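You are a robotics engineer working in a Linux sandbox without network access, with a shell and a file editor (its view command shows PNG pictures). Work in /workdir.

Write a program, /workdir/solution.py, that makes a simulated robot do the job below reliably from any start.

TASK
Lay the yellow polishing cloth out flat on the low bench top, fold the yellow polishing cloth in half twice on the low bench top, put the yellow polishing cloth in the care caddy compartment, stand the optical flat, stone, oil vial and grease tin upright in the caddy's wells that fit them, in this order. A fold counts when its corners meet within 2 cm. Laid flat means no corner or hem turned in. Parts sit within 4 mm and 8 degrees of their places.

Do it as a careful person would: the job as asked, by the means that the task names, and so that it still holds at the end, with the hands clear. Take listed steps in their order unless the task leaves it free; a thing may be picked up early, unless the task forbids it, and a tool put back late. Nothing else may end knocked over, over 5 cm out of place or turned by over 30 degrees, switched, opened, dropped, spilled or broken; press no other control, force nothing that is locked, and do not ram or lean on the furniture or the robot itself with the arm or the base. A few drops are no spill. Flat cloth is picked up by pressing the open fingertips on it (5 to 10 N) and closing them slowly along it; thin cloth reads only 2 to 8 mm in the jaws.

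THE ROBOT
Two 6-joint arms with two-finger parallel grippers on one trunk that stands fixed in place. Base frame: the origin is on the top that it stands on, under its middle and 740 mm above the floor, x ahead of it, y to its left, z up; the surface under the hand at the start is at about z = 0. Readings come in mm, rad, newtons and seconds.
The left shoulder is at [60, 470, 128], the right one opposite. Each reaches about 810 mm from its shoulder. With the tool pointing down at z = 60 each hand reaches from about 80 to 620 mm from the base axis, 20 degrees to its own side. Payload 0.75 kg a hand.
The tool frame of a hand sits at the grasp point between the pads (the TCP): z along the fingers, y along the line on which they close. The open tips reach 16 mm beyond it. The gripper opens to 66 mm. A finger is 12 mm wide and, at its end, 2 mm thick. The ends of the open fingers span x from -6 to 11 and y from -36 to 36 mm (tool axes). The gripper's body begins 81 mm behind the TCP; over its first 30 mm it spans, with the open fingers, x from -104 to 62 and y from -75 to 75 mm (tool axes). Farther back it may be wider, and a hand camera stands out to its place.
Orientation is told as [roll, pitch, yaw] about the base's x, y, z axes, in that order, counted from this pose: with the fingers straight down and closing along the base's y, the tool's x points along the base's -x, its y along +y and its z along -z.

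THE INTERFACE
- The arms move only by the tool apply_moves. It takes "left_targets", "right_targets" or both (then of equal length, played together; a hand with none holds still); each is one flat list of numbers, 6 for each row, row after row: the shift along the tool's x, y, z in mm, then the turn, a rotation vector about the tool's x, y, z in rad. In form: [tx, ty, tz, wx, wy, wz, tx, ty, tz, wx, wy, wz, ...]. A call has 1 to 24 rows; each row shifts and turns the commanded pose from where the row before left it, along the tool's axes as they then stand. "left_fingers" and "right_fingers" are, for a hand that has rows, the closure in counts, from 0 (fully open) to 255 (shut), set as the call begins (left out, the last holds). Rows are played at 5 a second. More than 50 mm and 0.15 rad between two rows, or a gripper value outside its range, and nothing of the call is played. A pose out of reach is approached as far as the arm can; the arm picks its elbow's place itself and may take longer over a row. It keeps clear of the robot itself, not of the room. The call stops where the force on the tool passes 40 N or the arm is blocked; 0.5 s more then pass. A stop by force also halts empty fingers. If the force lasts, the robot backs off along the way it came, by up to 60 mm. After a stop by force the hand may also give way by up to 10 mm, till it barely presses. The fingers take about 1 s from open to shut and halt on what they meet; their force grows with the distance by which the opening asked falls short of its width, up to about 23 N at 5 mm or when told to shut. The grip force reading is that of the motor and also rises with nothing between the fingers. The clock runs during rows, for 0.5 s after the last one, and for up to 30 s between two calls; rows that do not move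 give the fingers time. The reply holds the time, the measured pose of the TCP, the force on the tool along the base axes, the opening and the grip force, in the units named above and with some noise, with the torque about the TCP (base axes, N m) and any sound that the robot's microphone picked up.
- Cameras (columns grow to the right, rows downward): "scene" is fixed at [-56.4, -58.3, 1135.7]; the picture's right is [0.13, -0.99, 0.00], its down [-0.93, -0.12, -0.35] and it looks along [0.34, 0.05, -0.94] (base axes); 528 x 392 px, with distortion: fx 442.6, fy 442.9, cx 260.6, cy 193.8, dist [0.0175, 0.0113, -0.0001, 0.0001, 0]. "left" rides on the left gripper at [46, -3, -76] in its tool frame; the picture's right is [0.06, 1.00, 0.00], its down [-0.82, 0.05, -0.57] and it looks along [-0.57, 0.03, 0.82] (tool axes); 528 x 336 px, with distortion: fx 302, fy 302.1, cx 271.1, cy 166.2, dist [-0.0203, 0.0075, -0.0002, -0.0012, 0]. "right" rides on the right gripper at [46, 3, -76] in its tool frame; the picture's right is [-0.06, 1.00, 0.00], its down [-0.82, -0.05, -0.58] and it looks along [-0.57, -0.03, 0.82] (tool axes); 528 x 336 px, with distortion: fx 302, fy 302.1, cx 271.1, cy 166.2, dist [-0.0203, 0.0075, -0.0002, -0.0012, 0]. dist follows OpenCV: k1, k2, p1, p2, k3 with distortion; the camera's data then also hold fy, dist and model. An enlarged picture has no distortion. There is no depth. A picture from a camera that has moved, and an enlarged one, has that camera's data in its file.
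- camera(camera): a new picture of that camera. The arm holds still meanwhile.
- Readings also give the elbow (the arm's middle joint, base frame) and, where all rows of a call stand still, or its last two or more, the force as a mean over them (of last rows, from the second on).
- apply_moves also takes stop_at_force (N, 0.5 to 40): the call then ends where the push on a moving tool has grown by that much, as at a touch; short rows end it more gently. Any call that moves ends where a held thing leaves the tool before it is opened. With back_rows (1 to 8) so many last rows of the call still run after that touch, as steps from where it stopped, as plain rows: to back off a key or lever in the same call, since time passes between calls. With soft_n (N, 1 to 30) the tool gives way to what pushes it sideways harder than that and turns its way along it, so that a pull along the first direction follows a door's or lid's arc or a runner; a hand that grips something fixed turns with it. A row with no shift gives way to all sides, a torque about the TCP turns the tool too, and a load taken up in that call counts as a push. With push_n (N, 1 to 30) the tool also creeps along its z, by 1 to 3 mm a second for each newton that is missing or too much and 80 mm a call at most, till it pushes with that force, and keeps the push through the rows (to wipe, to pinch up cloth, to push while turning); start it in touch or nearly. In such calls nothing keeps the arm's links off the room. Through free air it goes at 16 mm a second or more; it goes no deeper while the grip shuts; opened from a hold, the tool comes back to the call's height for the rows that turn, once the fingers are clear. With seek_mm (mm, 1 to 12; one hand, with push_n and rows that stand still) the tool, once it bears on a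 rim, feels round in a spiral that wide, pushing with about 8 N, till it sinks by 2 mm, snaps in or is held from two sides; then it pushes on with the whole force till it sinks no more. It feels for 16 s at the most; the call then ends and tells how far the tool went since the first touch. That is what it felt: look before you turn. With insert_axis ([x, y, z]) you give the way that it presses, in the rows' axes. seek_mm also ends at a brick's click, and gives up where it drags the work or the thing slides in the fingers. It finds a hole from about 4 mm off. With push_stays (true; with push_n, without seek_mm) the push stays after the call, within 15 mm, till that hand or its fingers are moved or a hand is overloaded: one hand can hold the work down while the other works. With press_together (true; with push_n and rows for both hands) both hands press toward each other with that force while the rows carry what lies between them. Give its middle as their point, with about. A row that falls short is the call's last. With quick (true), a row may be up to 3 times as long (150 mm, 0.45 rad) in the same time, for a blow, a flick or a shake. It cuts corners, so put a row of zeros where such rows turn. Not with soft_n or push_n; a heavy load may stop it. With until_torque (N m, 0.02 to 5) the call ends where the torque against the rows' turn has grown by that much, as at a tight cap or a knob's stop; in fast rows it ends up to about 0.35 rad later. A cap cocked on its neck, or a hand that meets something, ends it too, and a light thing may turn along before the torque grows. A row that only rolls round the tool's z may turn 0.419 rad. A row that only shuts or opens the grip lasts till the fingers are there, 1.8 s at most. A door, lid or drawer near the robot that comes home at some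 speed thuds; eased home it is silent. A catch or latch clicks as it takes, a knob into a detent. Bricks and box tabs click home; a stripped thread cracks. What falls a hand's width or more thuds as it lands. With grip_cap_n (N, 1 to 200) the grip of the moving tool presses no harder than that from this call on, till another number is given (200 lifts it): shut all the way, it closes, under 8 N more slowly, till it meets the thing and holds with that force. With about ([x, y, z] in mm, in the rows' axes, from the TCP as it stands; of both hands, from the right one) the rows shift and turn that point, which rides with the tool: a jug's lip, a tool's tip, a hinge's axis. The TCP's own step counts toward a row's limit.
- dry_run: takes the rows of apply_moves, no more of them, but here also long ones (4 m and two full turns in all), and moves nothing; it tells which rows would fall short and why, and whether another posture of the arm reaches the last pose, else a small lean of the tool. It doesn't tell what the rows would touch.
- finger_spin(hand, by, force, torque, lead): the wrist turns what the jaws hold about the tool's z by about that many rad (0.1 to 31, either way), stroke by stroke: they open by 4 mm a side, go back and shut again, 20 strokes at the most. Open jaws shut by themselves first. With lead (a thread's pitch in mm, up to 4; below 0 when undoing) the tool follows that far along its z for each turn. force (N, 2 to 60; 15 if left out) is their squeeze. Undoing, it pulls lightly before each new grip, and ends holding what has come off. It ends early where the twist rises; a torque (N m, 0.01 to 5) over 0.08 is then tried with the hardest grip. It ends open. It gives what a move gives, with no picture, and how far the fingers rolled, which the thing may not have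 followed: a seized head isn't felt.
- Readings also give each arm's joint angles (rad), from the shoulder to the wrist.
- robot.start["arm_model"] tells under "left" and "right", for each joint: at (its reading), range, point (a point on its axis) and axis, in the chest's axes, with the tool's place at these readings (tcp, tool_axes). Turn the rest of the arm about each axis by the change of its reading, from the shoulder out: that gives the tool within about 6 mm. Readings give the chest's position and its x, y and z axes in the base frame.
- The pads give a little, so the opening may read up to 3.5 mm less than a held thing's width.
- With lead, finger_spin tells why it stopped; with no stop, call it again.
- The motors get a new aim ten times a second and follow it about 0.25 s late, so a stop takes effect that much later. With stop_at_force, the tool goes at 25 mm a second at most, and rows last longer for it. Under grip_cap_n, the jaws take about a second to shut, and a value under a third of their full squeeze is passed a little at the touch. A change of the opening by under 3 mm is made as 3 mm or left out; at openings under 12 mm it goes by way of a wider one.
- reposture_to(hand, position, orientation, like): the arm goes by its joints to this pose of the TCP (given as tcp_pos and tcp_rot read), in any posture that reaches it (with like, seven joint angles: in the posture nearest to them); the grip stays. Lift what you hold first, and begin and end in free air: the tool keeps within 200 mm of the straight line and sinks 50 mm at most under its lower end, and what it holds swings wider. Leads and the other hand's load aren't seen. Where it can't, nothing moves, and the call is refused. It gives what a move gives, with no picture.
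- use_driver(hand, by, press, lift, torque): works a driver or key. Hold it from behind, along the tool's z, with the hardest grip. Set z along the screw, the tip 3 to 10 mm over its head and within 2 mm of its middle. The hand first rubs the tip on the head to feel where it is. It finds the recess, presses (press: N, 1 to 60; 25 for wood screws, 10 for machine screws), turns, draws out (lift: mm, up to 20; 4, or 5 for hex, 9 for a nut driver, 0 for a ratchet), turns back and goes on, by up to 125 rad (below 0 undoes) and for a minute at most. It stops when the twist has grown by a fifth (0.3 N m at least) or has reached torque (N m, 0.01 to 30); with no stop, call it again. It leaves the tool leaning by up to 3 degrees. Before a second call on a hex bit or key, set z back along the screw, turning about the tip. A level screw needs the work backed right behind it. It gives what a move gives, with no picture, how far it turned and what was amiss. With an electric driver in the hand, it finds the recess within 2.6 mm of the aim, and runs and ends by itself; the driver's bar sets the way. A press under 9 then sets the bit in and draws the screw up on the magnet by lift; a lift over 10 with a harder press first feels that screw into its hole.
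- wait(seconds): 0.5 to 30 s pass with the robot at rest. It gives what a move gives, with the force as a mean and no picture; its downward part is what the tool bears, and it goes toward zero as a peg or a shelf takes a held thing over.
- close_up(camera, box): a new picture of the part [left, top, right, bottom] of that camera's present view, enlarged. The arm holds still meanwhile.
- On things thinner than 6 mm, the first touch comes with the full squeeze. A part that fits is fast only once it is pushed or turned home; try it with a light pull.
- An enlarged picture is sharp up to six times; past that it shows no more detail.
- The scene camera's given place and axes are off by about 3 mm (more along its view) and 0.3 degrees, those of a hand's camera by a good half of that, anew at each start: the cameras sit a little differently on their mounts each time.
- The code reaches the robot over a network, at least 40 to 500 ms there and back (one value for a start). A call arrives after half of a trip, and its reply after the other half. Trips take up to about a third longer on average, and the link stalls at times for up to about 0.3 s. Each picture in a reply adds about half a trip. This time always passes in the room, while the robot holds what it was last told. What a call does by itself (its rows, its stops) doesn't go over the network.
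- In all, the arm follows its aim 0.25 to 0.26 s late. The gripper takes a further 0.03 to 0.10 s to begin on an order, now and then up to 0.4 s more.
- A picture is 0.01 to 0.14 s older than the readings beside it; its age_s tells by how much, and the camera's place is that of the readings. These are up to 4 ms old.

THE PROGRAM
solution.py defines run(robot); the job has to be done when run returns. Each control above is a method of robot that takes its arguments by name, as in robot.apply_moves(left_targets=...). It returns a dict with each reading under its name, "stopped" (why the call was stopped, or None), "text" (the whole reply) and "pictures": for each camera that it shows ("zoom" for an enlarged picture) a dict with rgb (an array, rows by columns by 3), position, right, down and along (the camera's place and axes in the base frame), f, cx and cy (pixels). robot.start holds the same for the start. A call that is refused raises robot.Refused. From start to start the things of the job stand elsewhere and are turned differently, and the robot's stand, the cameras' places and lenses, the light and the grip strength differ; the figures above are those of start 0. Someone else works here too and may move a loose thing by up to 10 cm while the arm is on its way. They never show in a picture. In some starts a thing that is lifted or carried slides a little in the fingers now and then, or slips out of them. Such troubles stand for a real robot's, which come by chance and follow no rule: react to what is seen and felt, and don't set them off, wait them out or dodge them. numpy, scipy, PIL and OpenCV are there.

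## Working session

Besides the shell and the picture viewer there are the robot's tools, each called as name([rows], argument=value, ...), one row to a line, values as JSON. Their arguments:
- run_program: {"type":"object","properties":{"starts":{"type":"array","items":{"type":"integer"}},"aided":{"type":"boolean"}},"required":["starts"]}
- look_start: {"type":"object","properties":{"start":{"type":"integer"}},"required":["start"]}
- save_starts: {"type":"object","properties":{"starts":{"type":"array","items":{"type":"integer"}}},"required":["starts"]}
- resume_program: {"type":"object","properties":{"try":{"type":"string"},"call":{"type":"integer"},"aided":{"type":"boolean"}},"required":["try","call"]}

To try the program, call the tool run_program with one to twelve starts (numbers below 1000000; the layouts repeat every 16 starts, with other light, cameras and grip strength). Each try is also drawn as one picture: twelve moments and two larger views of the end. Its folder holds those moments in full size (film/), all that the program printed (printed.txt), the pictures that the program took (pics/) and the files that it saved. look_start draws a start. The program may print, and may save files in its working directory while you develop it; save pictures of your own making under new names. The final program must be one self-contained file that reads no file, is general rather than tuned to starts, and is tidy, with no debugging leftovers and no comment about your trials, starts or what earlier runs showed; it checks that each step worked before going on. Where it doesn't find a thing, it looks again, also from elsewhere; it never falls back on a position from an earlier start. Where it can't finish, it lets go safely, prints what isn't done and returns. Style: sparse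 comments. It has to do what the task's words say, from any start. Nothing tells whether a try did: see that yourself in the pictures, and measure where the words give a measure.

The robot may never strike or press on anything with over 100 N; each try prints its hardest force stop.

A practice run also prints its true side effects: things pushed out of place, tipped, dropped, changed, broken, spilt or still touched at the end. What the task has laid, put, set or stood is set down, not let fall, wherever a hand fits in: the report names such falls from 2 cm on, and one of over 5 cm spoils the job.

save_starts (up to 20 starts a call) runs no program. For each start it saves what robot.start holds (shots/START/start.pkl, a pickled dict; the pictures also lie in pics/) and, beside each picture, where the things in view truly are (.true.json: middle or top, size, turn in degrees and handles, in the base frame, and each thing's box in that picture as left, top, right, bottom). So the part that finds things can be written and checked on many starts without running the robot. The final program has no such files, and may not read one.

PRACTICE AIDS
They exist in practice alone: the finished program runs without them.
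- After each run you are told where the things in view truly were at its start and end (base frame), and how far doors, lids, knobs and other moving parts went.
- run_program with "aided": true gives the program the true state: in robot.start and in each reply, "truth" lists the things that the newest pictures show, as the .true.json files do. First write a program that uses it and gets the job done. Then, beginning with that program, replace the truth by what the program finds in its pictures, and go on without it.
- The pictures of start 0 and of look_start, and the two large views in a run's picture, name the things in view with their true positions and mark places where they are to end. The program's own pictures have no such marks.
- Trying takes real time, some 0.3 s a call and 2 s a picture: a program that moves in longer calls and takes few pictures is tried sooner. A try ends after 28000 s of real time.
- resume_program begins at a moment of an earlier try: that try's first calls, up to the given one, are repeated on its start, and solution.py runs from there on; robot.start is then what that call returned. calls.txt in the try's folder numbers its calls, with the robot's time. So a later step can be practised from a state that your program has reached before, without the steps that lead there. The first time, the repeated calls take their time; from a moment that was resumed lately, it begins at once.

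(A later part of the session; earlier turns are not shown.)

```bash
cd /workdir && wc -l src/*.py exp/dbg.py && cat src/00_base.py
```

```text
  285 src/00_base.py
  265 src/10_rig.py
  259 src/20_see.py
  219 src/25_parts.py
  188 src/30_job.py
  286 src/40_cloth.py
   91 exp/dbg.py
 1593 total
import copy
import itertools
import math

import cv2
import numpy as np
from scipy import ndimage, optimize
from scipy.spatial.transform import Rotation

HANDS = ("left", "right")
UP = np.array([0.0, 0.0, 1.0])
DOWN_AXES = np.diag([-1.0, 1.0, -1.0])
FULL_OPEN = 66.0
FINGER_END = np.array([2.5, 0.0, 16.0])


class Failed(Exception):
    pass


def other(hand):
    return HANDS[1 - HANDS.index(hand)]


# ---------------------------------------------------------------- geometry

def vec(*a):
    return np.array(a, float)


def norm(v):
    return float(np.linalg.norm(v))


def unit(v):
    return np.asarray(v, float) / max(norm(v), 1e-9)


def at(p, z):
    return vec(p[0], p[1], z)


def heading(a):
    return vec(math.cos(a), math.sin(a), 0.0)


def bearing(v):
    return math.atan2(v[1], v[0])


def wrap(a, period=2 * math.pi):
    return (a + period / 2) % period - period / 2


def turn(v):
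    return cv2.Rodrigues(np.asarray(v, float))[0]


def turn_of(R):
    return Rotation.from_matrix(R).as_rotvec()


def pose(p, R):
    T = np.eye(4)
    T[:3, :3], T[:3, 3] = R, p
    return T


def inv(T):
    return pose(-T[:3, :3].T @ T[:3, 3], T[:3, :3].T)


def apply(T, P):
    return np.asarray(P, float) @ T[:3, :3].T + T[:3, 3]


def shifted(T, d):
    return pose(T[:3, 3] + d, T[:3, :3])


def pointing_down(yaw=0.0, lean=(0.0, 0.0)):
    """Tool axes turned by yaw, the fingers then leaning toward the level vector lean (rad)."""
    return turn([lean[1], -lean[0], 0.0]) @ turn([0.0, 0.0, yaw]) @ DOWN_AXES


def between(A, B, s):
    w = turn_of(A[:3, :3].T @ B[:3, :3])
    return pose(A[:3, 3] + s * (B[:3, 3] - A[:3, 3]), A[:3, :3] @ turn(s * w))


# ---------------------------------------------------------------- cameras

class View:
    hidden = None

    def __init__(self, pic):
        self.rgb = np.ascontiguousarray(pic["rgb"])
        self.h, self.w = self.rgb.shape[:2]
        self.K = np.array([[pic["f"], 0, pic["cx"]], [0, pic.get("fy", pic["f"]), pic["cy"]], [0, 0, 1.0]])
        if pic.get("dist") is not None:
            self.rgb = cv2.undistort(self.rgb, self.K, np.asarray(pic["dist"], float))
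        u, _, v = np.linalg.svd(np.column_stack([pic["right"], pic["down"], pic["along"]]))
        self.T = pose(pic["position"], u @ v)

    @property
    def eye(self):
        return self.T[:3, 3]

    def scale(self, P):
        """Pixels to the millimetre at this point."""
        return self.K[0, 0] / max((P - self.eye) @ self.T[:3, 2], 30.0)

    def shows(self, uv):
        inside = ((uv > 3) & (uv < [self.w - 4, self.h - 4])).all(1)
        if self.hidden is not None:
            inside[inside] = ~self.hidden[uv[inside, 1].astype(int), uv[inside, 0].astype(int)]
        return inside

    def project(self, P):
        c = (np.asarray(P, float) - self.eye) @ self.T[:3, :3]
        return (c / np.maximum(c[..., 2:], 1e-3) @ self.K.T)[..., :2]

    def rays(self, uv):
        uv = np.asarray(uv, float)
        return np.concatenate([uv, np.ones(uv.shape[:-1] + (1,))], -1) @ np.linalg.inv(self.K).T @ self.T[:3, :3].T

    def on_level(self, uv, z=0.0):
        d = self.rays(uv)
        return self.eye + d * ((z - self.eye[2]) / np.minimum(d[..., 2:], -1e-3))

    def homography(self, z=0.0):
        R = self.T[:3, :3].T
        return self.K @ np.column_stack([R[:, 0], R[:, 1], R @ (z * UP - self.eye)])


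class Grid:
    """A top view: rows run along x, columns along y."""

    def __init__(self, lo, hi, cell=1.0):
        self.lo, self.cell = np.array(lo[:2], float), cell
        self.shape = tuple(int(n) for n in np.ceil((np.array(hi[:2]) - self.lo) / cell))
        self.A = np.array([[0, cell, self.lo[0]], [cell, 0, self.lo[1]], [0, 0, 1.0]])

    def to_world(self, cr):
        return np.asarray(cr, float)[..., ::-1] * self.cell + self.lo

    def to_cell(self, P):
        return ((np.asarray(P, float)[..., :2] - self.lo) / self.cell)[..., ::-1]

    def points(self):
        return self.to_world(np.stack(np.meshgrid(np.arange(self.shape[1]), np.arange(self.shape[0])), -1))

    def warp(self, view, image, z=0.0):
        return cv2.warpPerspective(image, view.homography(z) @ self.A, self.shape[::-1],
                                   flags=cv2.INTER_LINEAR | cv2.WARP_INVERSE_MAP)

    def sample(self, image, P, outside=0.0):
        cr = self.to_cell(P)
        return ndimage.map_coordinates(image, [cr[..., 1], cr[..., 0]], order=1, cval=outside, output=float)

    def fill(self, polygon, image=None):
        image = np.zeros(self.shape, np.uint8) if image is None else image
        return cv2.fillPoly(image, [np.round(self.to_cell(polygon) * 8).astype(np.int32)], 1, shift=3)


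def disc(radius):
    n = 2 * int(round(radius)) + 1
    return cv2.getStructuringElement(cv2.MORPH_ELLIPSE, (n, n))


class Speckles:
    """The bench top's grain as the scene camera sees it; a hand camera finds its place on it."""

    def __init__(self, views, grid):
        self.grid = grid
        self.map, self.known = np.zeros(grid.shape, np.float32), np.zeros(grid.shape, bool)
        for view in views:
            grain, ok = self.grain(view, grid, view.rgb)
            self.map[ok] = grain[ok]
            self.known |= ok

    @staticmethod
    def grain(view, grid, rgb):
        top = grid.warp(view, rgb).astype(np.float32)
        grey = top.mean(2) + 1
        if not (grey > 5).any():
            return np.zeros(grid.shape, np.float32), np.zeros(grid.shape, bool)
        ok = (grey > 0.55 * np.percentile(grey[grey > 5], 85)) & (np.ptp(top, axis=2) < 0.3 * grey)
        d = np.dstack([grid.points() - view.eye[:2], np.full(grid.shape, -view.eye[2])])
        ok &= (d @ view.T[:3, 2] > 10) & ((d * d).sum(2) < 2.2 * view.eye[2] * view.K[0, 0])
        ok = cv2.erode(ok.astype(np.uint8), np.ones((13, 13), np.uint8)) > 0
        level = np.log(grey)
        fine = cv2.GaussianBlur(level, (0, 0), 0.9) - cv2.GaussianBlur(level, (0, 0), 2.5)
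        return np.clip(fine, -0.06, 0.06) * ok, ok

    def matches(self, view, reach, half=18):
        """Rows of (x, y as the view places a patch; x, y where it lies on the map)."""
        c = self.grid.to_cell(view.on_level([view.w / 2, view.h / 4]))[::-1].round().astype(int)
        lo, hi = np.maximum(c - 260, 0), np.minimum(c + 260, self.grid.shape)
        if (hi - lo).min() < 2 * (half + reach) + 2:
            return np.zeros((0, 4))
        part = np.s_[lo[0]:hi[0], lo[1]:hi[1]]
        grid = Grid(self.grid.lo + lo, self.grid.lo + hi - 0.5)
        grain, ok = self.grain(view, grid, cv2.GaussianBlur(view.rgb, (0, 0), 0.8))
        ground, span = self.map[part], half + reach
        cover = cv2.blur((ok & self.known[part]).astype(np.float32), (2 * half, 2 * half))
        found = []
        for r, c in np.argwhere(cover[span:-span:12, span:-span:12] > 0.6) * 12 + span:
            s = cv2.matchTemplate(ground[r - span:r + span, c - span:c + span],
                                  grain[r - half:r + half, c - half:c + half], cv2.TM_CCOEFF_NORMED)
            _, best, _, (j, i) = cv2.minMaxLoc(s)
            if best > 0.45 and 0 < i < 2 * reach and 0 < j < 2 * reach:
                peak = lambda a, b: 0.5 * (a - b) / (a - 2 * best + b - 1e-9)
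                move = vec(j - reach + peak(s[i, j - 1], s[i, j + 1]), i - reach + peak(s[i - 1, j], s[i + 1, j]))
                found.append([*grid.to_world([c, r]), *grid.to_world(move + [c, r])])
        return np.array(found).reshape(-1, 4)


# ---------------------------------------------------------------- arms

class Arm:
    """Kinematics, and a fitted model of where the hand truly is when it reads a pose."""
    JOINTS = [0, 1, 3, 4, 5, 6]
    SPREAD = np.r_[0.01, 0.01, 0.01, 0.04, 0.04, 0.04, [3.0] * 3, [0.005] * 3, [1.5] * 3, [0.004] * 3]

    def __init__(self, model, chest):
        pick = lambda key: np.array([model[key][j] for j in self.JOINTS], float)
        q, points = pick("at"), pick("point") + chest
        self.limits, self.side, self.shoulder = pick("range"), pick("axis")[0][2], points[1]
        upper = points[2] - self.shoulder
        self.upper, self.fore = norm(upper), norm(points[4] - points[2])
        self.hand = norm(model["tcp"] + chest - points[4])
        self.crook = math.atan2(upper @ heading(self.side * q[0]), upper[2]) - q[1]
        self.fit, self.doubt = np.zeros(len(self.SPREAD)), np.eye(len(self.SPREAD))

    def inverse(self, T):
        """Joint angles (elbow up, wrist bent down), and their axes and places."""
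        wrist = T[:3, 3] - self.hand * T[:3, 2]
        w = wrist - self.shoulder
        d = np.clip(norm(w), 60.0, self.upper + self.fore - 0.01)
        swing = bearing(w)
        lift = math.atan2(math.hypot(w[0], w[1]), w[2])
        lift -= math.acos((self.upper ** 2 + d * d - self.fore ** 2) / (2 * self.upper * d))
        bend = math.pi - math.acos((self.upper ** 2 + self.fore ** 2 - d * d) / (2 * self.upper * self.fore))
        F = turn([0, 0, swing]) @ turn([0, lift + bend, 0])
        M = F.T @ T[:3, :3]
        roll, twist = math.atan2(M[1, 2], M[0, 2]), math.atan2(M[2, 1], -M[2, 0])
        pitch = math.acos(max(-1.0, min(1.0, M[2, 2])))
        q = vec(self.side * swing, lift - self.crook, bend + self.crook, self.side * roll, pitch, self.side * twist)
        axes = np.array([UP, F[:, 1], F[:, 1], F[:, 2], F @ heading(roll + math.pi / 2), T[:3, 2]])
        return q, axes, np.array([self.shoulder, self.shoulder, wrist - self.fore * F[:, 2], wrist, wrist, wrist])

    def margin(self, T):
        """How far (rad) a pose is from joint ends, a stretched elbow, a straight wrist and the trunk."""
        q = self.inverse(T)[0]
        ends = min(np.min(q - self.limits[:, 0]), np.min(self.limits[:, 1] - q))
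        inward = -np.sign(self.shoulder[1]) * self.side * q[0]
        return float(min(ends - 0.05, q[2] - self.crook - 0.35, q[4] - 0.2, 2.0 - abs(q[3]), 1.9 + inward, 3 * (1.28 - inward)))

    def sensitivity(self, T):
        _, axes, points = self.inverse(T)
        p, R, E, O = T[:3, 3], T[:3, :3], np.eye(3), np.zeros((3, 3))
        return np.block([[np.cross(axes, p - points).T, E, np.cross(E, p).T, R, O], [axes.T, O, E, O, R]]) * self.SPREAD

    def true(self, T, sign=1.0):
        e = sign * self.sensitivity(T) @ self.fit
        return pose(T[:3, 3] + e[:3], turn(e[3:]) @ T[:3, :3])

    def read(self, T):
        guess = self.true(T, -1.0)
        return guess @ inv(self.true(guess)) @ T

    def learn(self, T, error, spread):
        J = self.sensitivity(T)
        S = J @ self.doubt @ J.T + spread + np.diag([0.5 ** 2] * 3 + [0.002 ** 2] * 3)
        miss = error - J @ self.fit
        if miss @ np.linalg.solve(S, miss) > 60:
            return False
        gain = self.doubt @ J.T @ np.linalg.inv(S)
        self.fit, self.doubt = self.fit + gain @ miss, self.doubt - gain @ J @ self.doubt
        return True

    def uncertainty(self, T):
        J = self.sensitivity(T)[:3]
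        return math.sqrt(np.trace(J @ self.doubt @ J.T))
```

```bash
cd /workdir && cat src/10_rig.py
```

```text
# ---------------------------------------------------------------- motion and looking

FELL_SHORT = "fell short"


class Rig:
    def __init__(self, robot):
        self.robot = robot
        self.state = dict(robot.start)
        chest = np.array(self.state["chest position"], float)
        self.arm = {h: Arm(robot.start["arm_model"][h], chest) for h in HANDS}
        self.white = None
        self.scene = self.picture("scene")
        self.speckles = None
        self.mount_error = {h: np.zeros(3) for h in HANDS}

    def call(self, name, **args):
        reply = getattr(self.robot, name)(**args)
        self.state.update({k: v for k, v in reply.items() if k != "pictures"})
        return reply

    def reading(self, hand):
        R = Rotation.from_euler("xyz", self.state[hand + "_tcp_rot"]).as_matrix() @ DOWN_AXES
        return pose(self.state[hand + "_tcp_pos"], R)

    def where(self, hand):
        return self.arm[hand].true(self.reading(hand))

    def width(self, hand):
        return self.state[hand + "_grip_width"]

    def force(self, hand):
        return np.array(self.state[hand + "_wrist_force"], float)

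    def picture(self, camera):
        view = View(self.call("camera", camera=camera)["pictures"][camera])
        view.white = self.white if camera == "scene" and self.white is not None else white_of(view)
        return view

    def close_up(self, box):
        view = View(self.call("close_up", camera="scene", box=[int(round(b)) for b in box])["pictures"]["zoom"])
        view.white = self.scene.white
        return view

    def zoom(self, points):
        """A close-up of the scene camera that holds these points."""
        uv = self.scene.project(points)
        size = vec(self.scene.w, self.scene.h)
        half = size / 2 * np.clip((np.ptp(uv, axis=0) / size).max() + 0.01, 1 / 6, 1.0)
        mid = np.clip((uv.min(0) + uv.max(0)) / 2, half, size - half)
        return self.close_up([*(mid - half), *(mid + half)])

    def tiles(self, lo, hi, span=330.0):
        """Close-ups that cover this part of the bench, each about span mm wide."""
        size = vec(self.scene.w, self.scene.h)
        uv = self.scene.project(np.dstack([Grid(lo, np.add(hi, 20), 20).points()] * 2)[..., :3] * [1, 1, 0]).reshape(-1, 2)
        uv = uv[((uv > 0) & (uv < size)).all(1)]
        mid = at(np.add(lo, hi) / 2, 0)
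        box = size * np.clip(span * self.scene.K[0, 0] / norm(mid - self.scene.eye) / size[0], 1 / 6, 1.0)
        counts = np.maximum(1, np.ceil((np.ptp(uv, axis=0) - 0.1 * box) / (0.9 * box))).astype(int)
        slack = np.minimum(np.ptp(uv, axis=0) - box, 0) / 2
        starts = [np.linspace(uv[:, k].min() + slack[k], uv[:, k].max() - box[k] - slack[k], counts[k]) for k in (0, 1)]
        views = []
        for corner in ((u, v) for v in starts[1] for u in starts[0]):
            corner = np.clip(corner, 0, size - box)
            if ((uv > corner + 0.08 * box) & (uv < corner + 0.92 * box)).all(1).any():
                views.append(self.close_up([*corner, *(corner + box)]))
        return views

    def sight_fingers(self, hand):
        """Finds how the hand's camera truly sits, from where it sees the fingers' edges."""
        view = self.picture(hand)
        view.T = inv(self.reading(hand)) @ view.T
        P, D, half = [], [], self.width(hand) / 2 + 0.65
        for s in (-1, 1):
            rim = np.array([[14.1, half + 14.1, -14], [7.8, half + 2.1, 16], [7.8, half, 16],
                            [-2.1, half, 16], [-9.6, half + 1.2, -14]]) * [1, s, 1]
            for a, b in (rim[0:2], rim[2:4], rim[3:5]):
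                marks = np.linspace(0.12, 0.88, 12)
                P += [a + (b - a) * t for t in marks]
                D += [s * unit(b - a)] * len(marks)
        P, D = np.array(P), np.array(D)
        x, share = fit_edges([view], lambda x, _: (P + x, D, np.tile(np.eye(3), (len(P), 1, 1))),
                             [0, 0, 0], [2, 2, 2], (5, 3, 1.5, 1), darker=True)
        if share > 0.7:
            self.mount_error[hand] = x
        return share > 0.7

    def look(self, hand, learn=True):
        """A picture of the hand's camera, placed where it truly is."""
        view = self.picture(hand)
        T, arm = self.reading(hand), self.arm[hand]
        view.mount = shifted(inv(T) @ view.T, -self.mount_error[hand])
        view.T = view.mount
        view.hidden = fingers_in(view, self.width(hand))
        view.T = arm.true(T) @ view.mount
        view.fixed = bool(learn) and self.speckles is not None and self.locate(view, T, arm)
        view.T = arm.true(T) @ view.mount
        return view

    def locate(self, view, T, arm):
        x = arm.sensitivity(T) @ arm.fit
        for reach in (32, 8, 3) if arm.uncertainty(T) > 2.5 else (10, 3):
            m = self.speckles.matches(view, reach)
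            if len(m) >= 12 and reach > 8:
                agree = cv2.estimateAffine2D(m[:, :2].copy(), m[:, 2:].copy(), ransacReprojThreshold=2.0)[1]
                m = m[agree.ravel() > 0]
            if len(m) < 12:
                return False
            uv = view.project(np.c_[m[:, :2], np.zeros(len(m))])

            def misses(x):
                view.T = pose(T[:3, 3] + x[:3], turn(x[3:]) @ T[:3, :3]) @ view.mount
                return np.r_[((view.on_level(uv)[:, :2] - m[:, 2:]) / 0.4).ravel(), x[:3] / 15, x[3:] / 0.1]

            fit = optimize.least_squares(misses, x, loss="soft_l1", x_scale=[1, 1, 1, 0.01, 0.01, 0.01])
            x = fit.x
            misses(x)
        return len(m) >= 25 and arm.learn(T, x, 2 * np.linalg.inv(fit.jac.T @ fit.jac))

    def play(self, paths, fingers=None, **options):
        """Plays equally long lists of poses, one row each; returns why it stopped, if it did."""
        rows = {}
        for hand, path in paths.items():
            last, rows[hand] = self.reading(hand), []
            for T in path:
                if T is not None and self.arm[hand].margin(T) < -0.15:
                    raise Failed("the %s hand cannot reach %s" % (hand, T[:3, 3].round()))
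                T = last if T is None else self.arm[hand].read(T)
                D = inv(last) @ T
                rows[hand].append([*D[:3, 3], *turn_of(D[:3, :3])])
                last = T
        for i in range(0, len(next(iter(rows.values()))), 24):
            args = {h + "_targets": [round(float(x), 5) for r in rows[h][i:i + 24] for x in r] for h in rows}
            for hand, opening in (fingers or {}).items():
                args[hand + "_fingers"] = int(np.clip(round(255 * (1 - opening / FULL_OPEN)), 0, 255))
            stopped = self.call("apply_moves", **args, **options)["stopped"]
            if stopped:
                return stopped
            for hand, path in paths.items():
                T = path[min(i + 23, len(path) - 1)]
                if T is not None and not options and norm(T[:3, 3] - self.where(hand)[:3, 3]) > 35:
                    return FELL_SHORT
        return None

    def follow(self, ways, step=40.0, twist=0.13, fingers=None, **options):
        """Moves through way points (equally many for each hand) at up to step mm a row."""
        last = {h: self.where(h) for h in ways}
        paths = {h: [] for h in ways}
        for goals in zip(*ways.values()):
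            goals = dict(zip(ways, goals))
            gaps = [inv(last[h]) @ goals[h] for h in ways]
            n = max(1, *(math.ceil(max(norm(D[:3, 3]) / step, norm(turn_of(D[:3, :3])) / twist)) for D in gaps))
            for h in ways:
                paths[h] += [between(last[h], goals[h], (i + 1) / n) for i in range(n)]
            last = goals
        return self.play(paths, fingers, **options)

    def lower(self, goals, heights, **options):
        """Comes down on the goals in stages, aiming anew each time, as the joints lag."""
        for z in heights:
            stopped = self.follow({h: [shifted(T, z * UP)] for h, T in goals.items()}, 13.0, **options)
            if stopped:
                return stopped
        return None

    def grip(self, openings, rows=5, **options):
        return self.play({h: [None] * rows for h in openings}, openings, **options)

    def swing(self, hand, A, B, count=12):
        """Way points from A to B that turn about the shoulder and keep the wrist within its range."""
        arm = self.arm[hand]
        c = at(arm.shoulder, 0)
        spin = lambda angle: pose(c - turn([0, 0, angle]) @ c, turn([0, 0, angle]))
        ends = []
        for T in (A, B):
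            angle = bearing(T[:3, 3] - arm.hand * T[:3, 2] - c)
            roll = arm.side * arm.inverse(T)[0][5]
            ends.append((angle, roll, spin(-angle) @ T @ pose(0, turn([0, 0, -roll]))))
        (a, r, A0), (b, s, B0) = ends
        return [spin(a + (b - a) * t) @ between(A0, B0, t) @ pose(0, turn([0, 0, r + (s - r) * t]))
                for t in np.linspace(0, 1, count + 1)[1:]]

    def within_reach(self, hand, T):
        """The pose, drawn toward the shoulder if it lies too far out."""
        arm = self.arm[hand]
        w = T[:3, 3] - arm.hand * T[:3, 2] - arm.shoulder
        most = (arm.upper + arm.fore) * math.cos(0.19)
        if norm(w) <= most:
            return T
        flat = math.hypot(w[0], w[1])
        return shifted(T, at(w, 0) * (math.sqrt(max(most ** 2 - w[2] ** 2, 1.0)) / flat - 1))

    def route(self, goals, height):
        """Way points up to the height, across, and down to the goals; two hands keep a gap while they turn."""
        ends = [{h: self.where(h) for h in HANDS}, {**{h: self.where(h) for h in HANDS}, **goals}]
        ways = {}
        for hand, B in goals.items():
            high = []
            for end in ends:
                gap = at(end[hand][:3, 3] - end[other(hand)][:3, 3], 0)
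                aside = unit(gap) * np.clip((300 - norm(gap)) / 2, 0, 70) * (len(goals) > 1)
                high.append(shifted(end[hand], aside + UP * max(0.0, height - end[hand][2, 3])))
            A = ends[0][hand]
            far = norm((B - A)[:2, 3]) + 300 * norm(turn_of(A[:3, :3].T @ B[:3, :3])) > 15
            way = [shifted(A, UP * (high[0] - A)[2, 3]), high[0]] + self.swing(hand, *high, count=6) if far else [A] * 8
            way.append(shifted(B, UP * (way[-1] - B)[2, 3] * far))
            ways[hand] = [self.within_reach(hand, T) for T in way] + [B]
        return ways

    def travel(self, goals, height=150.0, step=44.0, fingers=None):
        for _ in range(3):
            ways = self.route(goals, height)
            stopped = (self.follow({h: way[:-2] for h, way in ways.items()}, step, fingers=fingers)
                       or self.follow({h: way[-2:] for h, way in ways.items()}, step))
            if not stopped and all(norm(B[:3, 3] - self.where(h)[:3, 3]) < 25 for h, B in goals.items()):
                return
            log("travel", stopped, {h: (B[:3, 3], self.where(h)[:3, 3]) for h, B in goals.items()})
            height += 30
        raise Failed("a hand did not get to its place")

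    def park(self, *hands):
        goals = {}
        for hand in hands or HANDS:
            arm = self.arm[hand]
            out = -1.05 * arm.side
            goals[hand] = pose(at(arm.shoulder + 290 * heading(out), 250), pointing_down(out))
        goals = {h: T for h, T in goals.items() if norm(T[:3, 3] - self.where(h)[:3, 3]) > 30}
        if goals:
            self.travel(goals, 200.0)


def fingers_in(view, opening):
    """Where the fingers hide the view of a hand's camera, which is placed in the tool's frame."""
    hidden = np.zeros((view.h, view.w), np.uint8)
    for s in (-1, 1):
        finger = [[x + np.sign(x) * 0.24 * d, s * (opening / 2 + t * (2.5 + 0.42 * d)), FINGER_END[2] - d]
                  for d in (0, 68) for x in (-2.5, 8.0) for t in (0, 1)]
        cv2.fillConvexPoly(hidden, cv2.convexHull(view.project(finger).round().astype(np.int32)), 1)
    return cv2.dilate(hidden, disc(4)) > 0


def tip_pose(tip, R):
    return pose(tip - R @ FINGER_END, R)


def tip_of(T):
    return apply(T, FINGER_END)


def leaning(yaw, lean):
    """Tool axes whose closing line stays level while the fingers lean toward the yaw."""
    return pointing_down(yaw, heading(yaw)[:2] * lean)


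def stretch_to(arm, tip, R, most=575.0):
    """The pose with its fingertips at tip, leaning away from the shoulder as far as reach demands."""
    out = unit(at(tip - arm.shoulder, 0))
    for extra in np.arange(0, 1.6, 0.02):
        T = tip_pose(tip, turn(np.cross(out, UP) * extra) @ R)
        if norm(T[:3, 3] - arm.hand * T[:3, 2] - arm.shoulder) <= most:
            break
    return T
```

```bash
cd /workdir && cat src/20_see.py
```

```text
# ---------------------------------------------------------------- finding things

BENCH = Grid((0, -760), (720, 640), 4.0)
CADDY_HALF = vec(115, 150)
CADDY_TOP, CADDY_FLOOR = 22.0, 5.0
TRAY_MID, TRAY_HALF = vec(0, -35), 108.4
WELLS = {"flat": (vec(-84.1, 112), 23.3), "stone": (vec(-21.3, 112), vec(10.5, 26.5)),
         "vial": (vec(30.5, 112), 15.3), "tin": (vec(88.4, 112), 19.3)}


def white_of(view):
    """The bench top's colour in this picture."""
    top = BENCH.warp(view, view.rgb)[20:140, 70:320].reshape(-1, 3).astype(float)
    top = top[top.min(1) > 40]
    top = top[np.ptp(top, axis=1) < 0.3 * top.mean(1)]
    if len(top) < 30:
        return np.full(3, 200.0)
    return np.median(top[top.mean(1) >= np.percentile(top.mean(1), 40)], axis=0)


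def colours(view):
    """Masks of the colours that the things have."""
    hue, sat, val = cv2.split(cv2.cvtColor((view.rgb / view.white).astype(np.float32), cv2.COLOR_RGB2HSV))
    band = lambda lo, hi: (hue - lo) % 360 < hi - lo
    return {"yellow": band(35, 66) & (sat > 0.42) & (val > 0.16),
            "wood": band(12, 35) & (sat > 0.3) & (sat < 0.7) & (val > 0.42),
            "green": band(95, 175) & (sat > 0.18) & (val > 0.12)}


def rectangle(mid, half):
    return np.asarray(mid, float) + np.array([[-1, -1], [1, -1], [1, 1], [-1, 1]]) * half


def circle(mid, radius, count=32):
    a = np.linspace(0, 2 * math.pi, count, endpoint=False)
    return np.asarray(mid, float) + radius * np.c_[np.cos(a), np.sin(a)]


def level(P, z=0.0):
    P = np.asarray(P, float)
    return np.concatenate([P[..., :2], np.full(P.shape[:-1] + (1,), z)], -1)


def flat_pose(x, y, yaw, z=0.0):
    return pose(vec(x, y, z), turn([0, 0, yaw]))


def yaw_of(T):
    return bearing(T[:3, 0])


def along_outline(polygon, spacing=6.0, skip=3.0):
    """Points on a counter-clockwise polygon's sides, and the sides' outward normals."""
    points, normals = [], []
    for a, b in zip(polygon, np.roll(polygon, -1, 0)):
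        d, length = unit(b - a), norm(b - a)
        marks = np.linspace(skip, length - skip, max(2, int(length / spacing))) if length > 3 * skip else [length / 2]
        points += [a + d * s for s in marks]
        normals += [(d[1], -d[0])] * len(marks)
    return np.array(points), np.array(normals)


def best_match(layers, reach, yaws):
    """The level pose at which painted patterns fit top views best; layers are (top view, paint(grid, pose))."""
    n = math.ceil(reach / BENCH.cell)
    patch = Grid(-np.full(2, n * BENCH.cell), np.full(2, (n + 0.5) * BENCH.cell), BENCH.cell)
    best = (-np.inf, None)
    for yaw in yaws:
        T = flat_pose(0, 0, yaw)
        score = sum(cv2.filter2D(top, -1, paint(patch, T).astype(np.float32), borderType=cv2.BORDER_CONSTANT)
                    for top, paint in layers)
        _, most, _, cell = cv2.minMaxLoc(score)
        if most > best[0]:
            best = (most, flat_pose(*BENCH.to_world(cell), yaw))
    return best[0] * BENCH.cell ** 2, best[1]


def edge_offsets(view, uv, normals, reach, darker=False):
    """How far (px) along each normal the strongest edge lies, and how strong it is."""
    steps = np.arange(-reach - 1, reach + 1.01, 0.5)
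    path = (uv[:, None] + normals[:, None] * steps[:, None]).astype(np.float32)
    profile = np.sqrt(cv2.remap(view.rgb.astype(np.float32, copy=False), path[..., 0], path[..., 1], cv2.INTER_LINEAR))
    slope = ndimage.gaussian_filter1d(profile, 1.6, axis=1, order=1)
    strength = (np.maximum(-slope.sum(2), 0) / 1.7 if darker else np.linalg.norm(slope, axis=2))[:, 1:-1]
    steps = steps[1:-1]
    i = np.argmax(strength * np.exp(-0.5 * (steps / reach) ** 2), axis=1).clip(1, len(steps) - 2)
    a, b, c = (strength[np.arange(len(i)), i + k] for k in (-1, 0, 1))
    inside = ((path > 1) & (path < [view.w - 2, view.h - 2])).all((1, 2))
    peak = (b >= a) & (b >= c) & inside
    return steps[i] + 0.25 * ((a - c) / np.minimum(a - 2 * b + c, -1e-6)).clip(-2, 2), b * peak


def fit_edges(views, edges, x, spread, reaches, darker=False):
    """Moves the parameters x till edges(x, view) -> (points, tangents, shifts by x) lie on the pictures' edges.

    Returns them with the share of points that found their edge."""
    start, x, share = np.array(x, float), np.array(x, float), 0.0
    for reach in reaches:
        rows, misses, total = [], [], 0
        for view in views:
            P, N, shift = edges(x, view)
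            uv = view.project(P)
            keep = view.shows(uv) & ((P - view.eye) @ view.T[:3, 2] > 20)
            if keep.sum() < 4:
                continue
            P, N, shift, uv = P[keep], N[keep], shift[keep], uv[keep]
            tangent = view.project(P + N) - uv
            n = tangent[:, ::-1] * [1, -1] / np.linalg.norm(tangent, axis=1, keepdims=True).clip(1e-6)
            scale = np.median(view.K[0, 0] / ((P - view.eye) @ view.T[:3, 2]))
            offset, strength = edge_offsets(view, uv, n, max(2.0, reach * scale), darker)
            slopes = np.stack([((view.project(P + 0.01 * shift[:, k]) - uv) * n).sum(1) / 0.01
                               for k in range(len(x))], 1)
            good = strength > 0.12
            rows.append(slopes[good] / scale)
            misses.append(offset[good] / scale)
            total += len(P)
        if not rows or sum(map(len, misses)) < 8:
            return x, 0.0
        A, y, step = np.vstack(rows), np.concatenate(misses), np.zeros(len(x))
        for _ in range(6):
            w = 4 / (1 + ((y - A @ step) / max(0.4, reach / 4)) ** 2)
            step = np.linalg.solve(A.T @ (A * w[:, None]) + np.diag(1 / np.square(spread)),
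                                   A.T @ (w * y) + (start - x) / np.square(spread))
        x += step
        share = (abs(y - A @ step) < 0.8).sum() / total
    return x, share


def well_outline(name):
    mid, size = WELLS[name]
    return rectangle(mid, size) if name == "stone" else circle(mid, size, 40)


def paint_caddy(grid, T, wood):
    place = lambda polygon: apply(T, level(polygon))
    holes = grid.fill(place(rectangle(TRAY_MID, TRAY_HALF)))
    for name in WELLS:
        grid.fill(place(well_outline(name)), holes)
    top = grid.fill(place(rectangle((0, 0), CADDY_HALF))) * (1.0 - holes)
    return 3 * top - holes if wood else holes - top


def guess_caddy(view):
    masks = colours(view)
    layers = [(BENCH.warp(view, masks[c].astype(np.float32), CADDY_TOP), lambda g, T, w=c == "wood": paint_caddy(g, T, w))
              for c in ("wood", "green")]
    score, T = best_match(layers, 195, np.radians(np.arange(0, 360, 4)))
    return T if score > 20000 else None


def fit_rims(views, T, outlines, reaches, spread=(10, 10, 0.1)):
    """Fits the caddy's pose to the rims of these hollows."""
    P, N = (np.vstack(a) for a in zip(*(along_outline(o, 4.0, 2.0) for o in outlines)))
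    P, D = level(P, CADDY_TOP), np.cross(UP, level(N))

    def edges(x, view):
        M = flat_pose(*x)
        Q = apply(M, P)
        return Q, D @ M[:3, :3].T, np.stack([Q * 0 + (1, 0, 0), Q * 0 + (0, 1, 0), np.cross(UP, Q - M[:3, 3])], 1)

    x, share = fit_edges(views, edges, [*T[:2, 3], yaw_of(T)], spread, reaches, darker=True)
    return flat_pose(*x), share


def fit_caddy(views, T, reaches=(9, 6, 3, 2, 1.5)):
    return fit_rims(views, T, [rectangle(TRAY_MID, TRAY_HALF)] + [well_outline(n) for n in WELLS], reaches)


class Outline:
    """The cloth's outline on the bench."""

    def __init__(self, view, z=2.0):
        self.view, self.grid = view, Grid((-40, -760), (740, 640), 1.0)
        yellow = self.grid.warp(view, colours(view)["yellow"].astype(np.float32), z) > 0.5
        mask = cv2.morphologyEx(yellow.astype(np.uint8), cv2.MORPH_CLOSE, disc(2))
        contours = cv2.findContours(mask, cv2.RETR_EXTERNAL, cv2.CHAIN_APPROX_NONE)[0]
        contour = max(contours, key=cv2.contourArea, default=None)
        self.area = 0.0 if contour is None else cv2.contourArea(contour)
        if self.area < 500:
            return
        self.mask = cv2.drawContours(np.zeros_like(mask), [contour], 0, 1, -1)
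        P = ndimage.gaussian_filter1d(self.grid.to_world(contour[:, 0]), 1.0, axis=0, mode="wrap")
        P = np.vstack([P, P[:1]])[::1 if cv2.contourArea(P.astype(np.float32), True) > 0 else -1]
        run = np.r_[0, np.cumsum(np.linalg.norm(np.diff(P, axis=0), axis=1))]
        self.points = np.c_[tuple(np.interp(np.arange(0, run[-1]), run, P[:, k]) for k in (0, 1))]
        self.mid = self.grid.to_world(np.argwhere(self.mask).mean(0)[::-1])

    def covers(self, P):
        return self.grid.sample(self.mask, P) > 0.5

    def angles(self, near, far):
        """The inner angle at each point, between the stretches from near to far mm on either side."""
        a, b = (np.roll(self.points, k * far, 0) - np.roll(self.points, k * near, 0) for k in (-1, 1))
        return (np.arctan2(b[:, 1], b[:, 0]) - np.arctan2(a[:, 1], a[:, 0])) % (2 * math.pi), a, b

    def lying_flat(self):
        """Where the outline casts no shade, as a hem on the bench does not and a fold does."""
        along = np.roll(self.points, -4, 0) - np.roll(self.points, 4, 0)
        out = along[:, ::-1] * [1, -1] / np.linalg.norm(along, axis=1, keepdims=True).clip(1e-6)
        grey = (self.grid.warp(self.view, self.view.rgb) / self.view.white).mean(2).astype(np.float32)
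        near = np.median([self.grid.sample(grey, self.points + out * d) for d in (4, 5, 6, 7)], axis=0)
        gap = cv2.distanceTransform(1 - self.mask, cv2.DIST_L2, 3)
        bare = ((gap > 16) & (gap < 50) & (grey > 0.7)).astype(np.float32)
        bench = cv2.blur(grey * bare, (81, 81)) / (cv2.blur(bare, (81, 81)) + 1e-6)
        shade = 1 - near / self.grid.sample(bench, self.points).clip(0.5)
        return np.clip((0.14 - ndimage.median_filter(shade, 15, mode="wrap")) / 0.08, 0, 1)

    def hem(self, i, way, flat):
        """The stretch of outline that runs straight and flat from point i."""
        order = (i + way * np.arange(min(len(self.points) // 2, 335))) % len(self.points)
        P, flat, end = self.points[order], flat[order], 30
        for k in range(30, len(P), 3):
            d = unit(P[k] - P[0])
            if abs((P[:k] - P[0]) @ [d[1], -d[0]]).max() > 5.0 + 0.025 * k:
                break
            if flat[:k].mean() > 0.6 and (flat[k - 20:k].mean() > 0.5 or k > 270):
                end = k
        return P[:end]

    def tips(self):
        """The outline's convex corners, with how much (0 to 1) each looks like one of the cloth's own."""
        close, wide = self.angles(0, 9)[0], self.angles(0, 24)[0]
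        sides, a, _ = self.angles(5, 30)
        bend, flat, found = close + wide, self.lying_flat(), []
        for i in np.flatnonzero((bend == ndimage.minimum_filter1d(bend, 41, mode="wrap")) & (wide < 2.5)):
            lying = [flat[(i + way * np.arange(4, 34)) % len(flat)].mean() for way in (1, -1)]
            own = (np.clip((0.5 - abs(sides[i] - math.pi / 2)) / 0.3, 0, 1) * np.clip((0.9 - close[i] + sides[i]) / 0.4, 0, 1)
                   * (0.3 + 0.7 * lying[0]) * (0.3 + 0.7 * lying[1]))
            found.append({"at": self.points[i], "angle": sides[i], "own": own,
                          "inward": turn([0, 0, sides[i] / 2])[:2, :2] @ unit(a[i]),
                          "hems": {way: self.hem(i, way, flat) for way in (1, -1)}})
        return found

    def quadrangle(self):
        """The corners where the outline's four sides meet, and how far the cloth stays away from each."""
        box = cv2.boxPoints(cv2.minAreaRect(self.points.astype(np.float32))).astype(float)
        lines = []
        for a, b in zip(box, np.roll(box, -1, 0)):
            d, length = unit(b - a), norm(b - a)
            s, off = (self.points - a) @ d, abs((self.points - a) @ [d[1], -d[0]])
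            side = self.points[(s > 0.15 * length) & (s < 0.85 * length) & (off < 30)]
            line = cv2.fitLine(side.astype(np.float32), cv2.DIST_HUBER, 1.0, 0.01, 0.001).ravel() if len(side) > 20 else (*d, *a)
            lines.append(np.cross([line[2], line[3], 1.0], [line[2] + line[0], line[3] + line[1], 1.0]))
        meet = np.cross(np.roll(lines, 1, 0), lines)
        corners = meet[:, :2] / np.where(abs(meet[:, 2:]) > 0.1, meet[:, 2:], 0.1)
        return corners, np.linalg.norm(self.points - corners[:, None], axis=2).min(1)

    def hold_near(self, tip, toward, span):
        """Where fingers span mm apart, closing across the direction toward, find cloth near this tip."""
        side, offsets = vec(-toward[1], toward[0]), np.arange(-90.0, 91.0)
        for inset in range(14, 62, 2):
            line = tip + inset * toward + offsets[:, None] * side
            room = ndimage.minimum_filter1d(self.covers(line).astype(np.uint8), int(span) + 4) > 0
            room &= abs(offsets) < span / 2 + 14
            if room.any():
                return line[room][np.argmin(abs(offsets[room]))]
        return tip + 40 * toward
```

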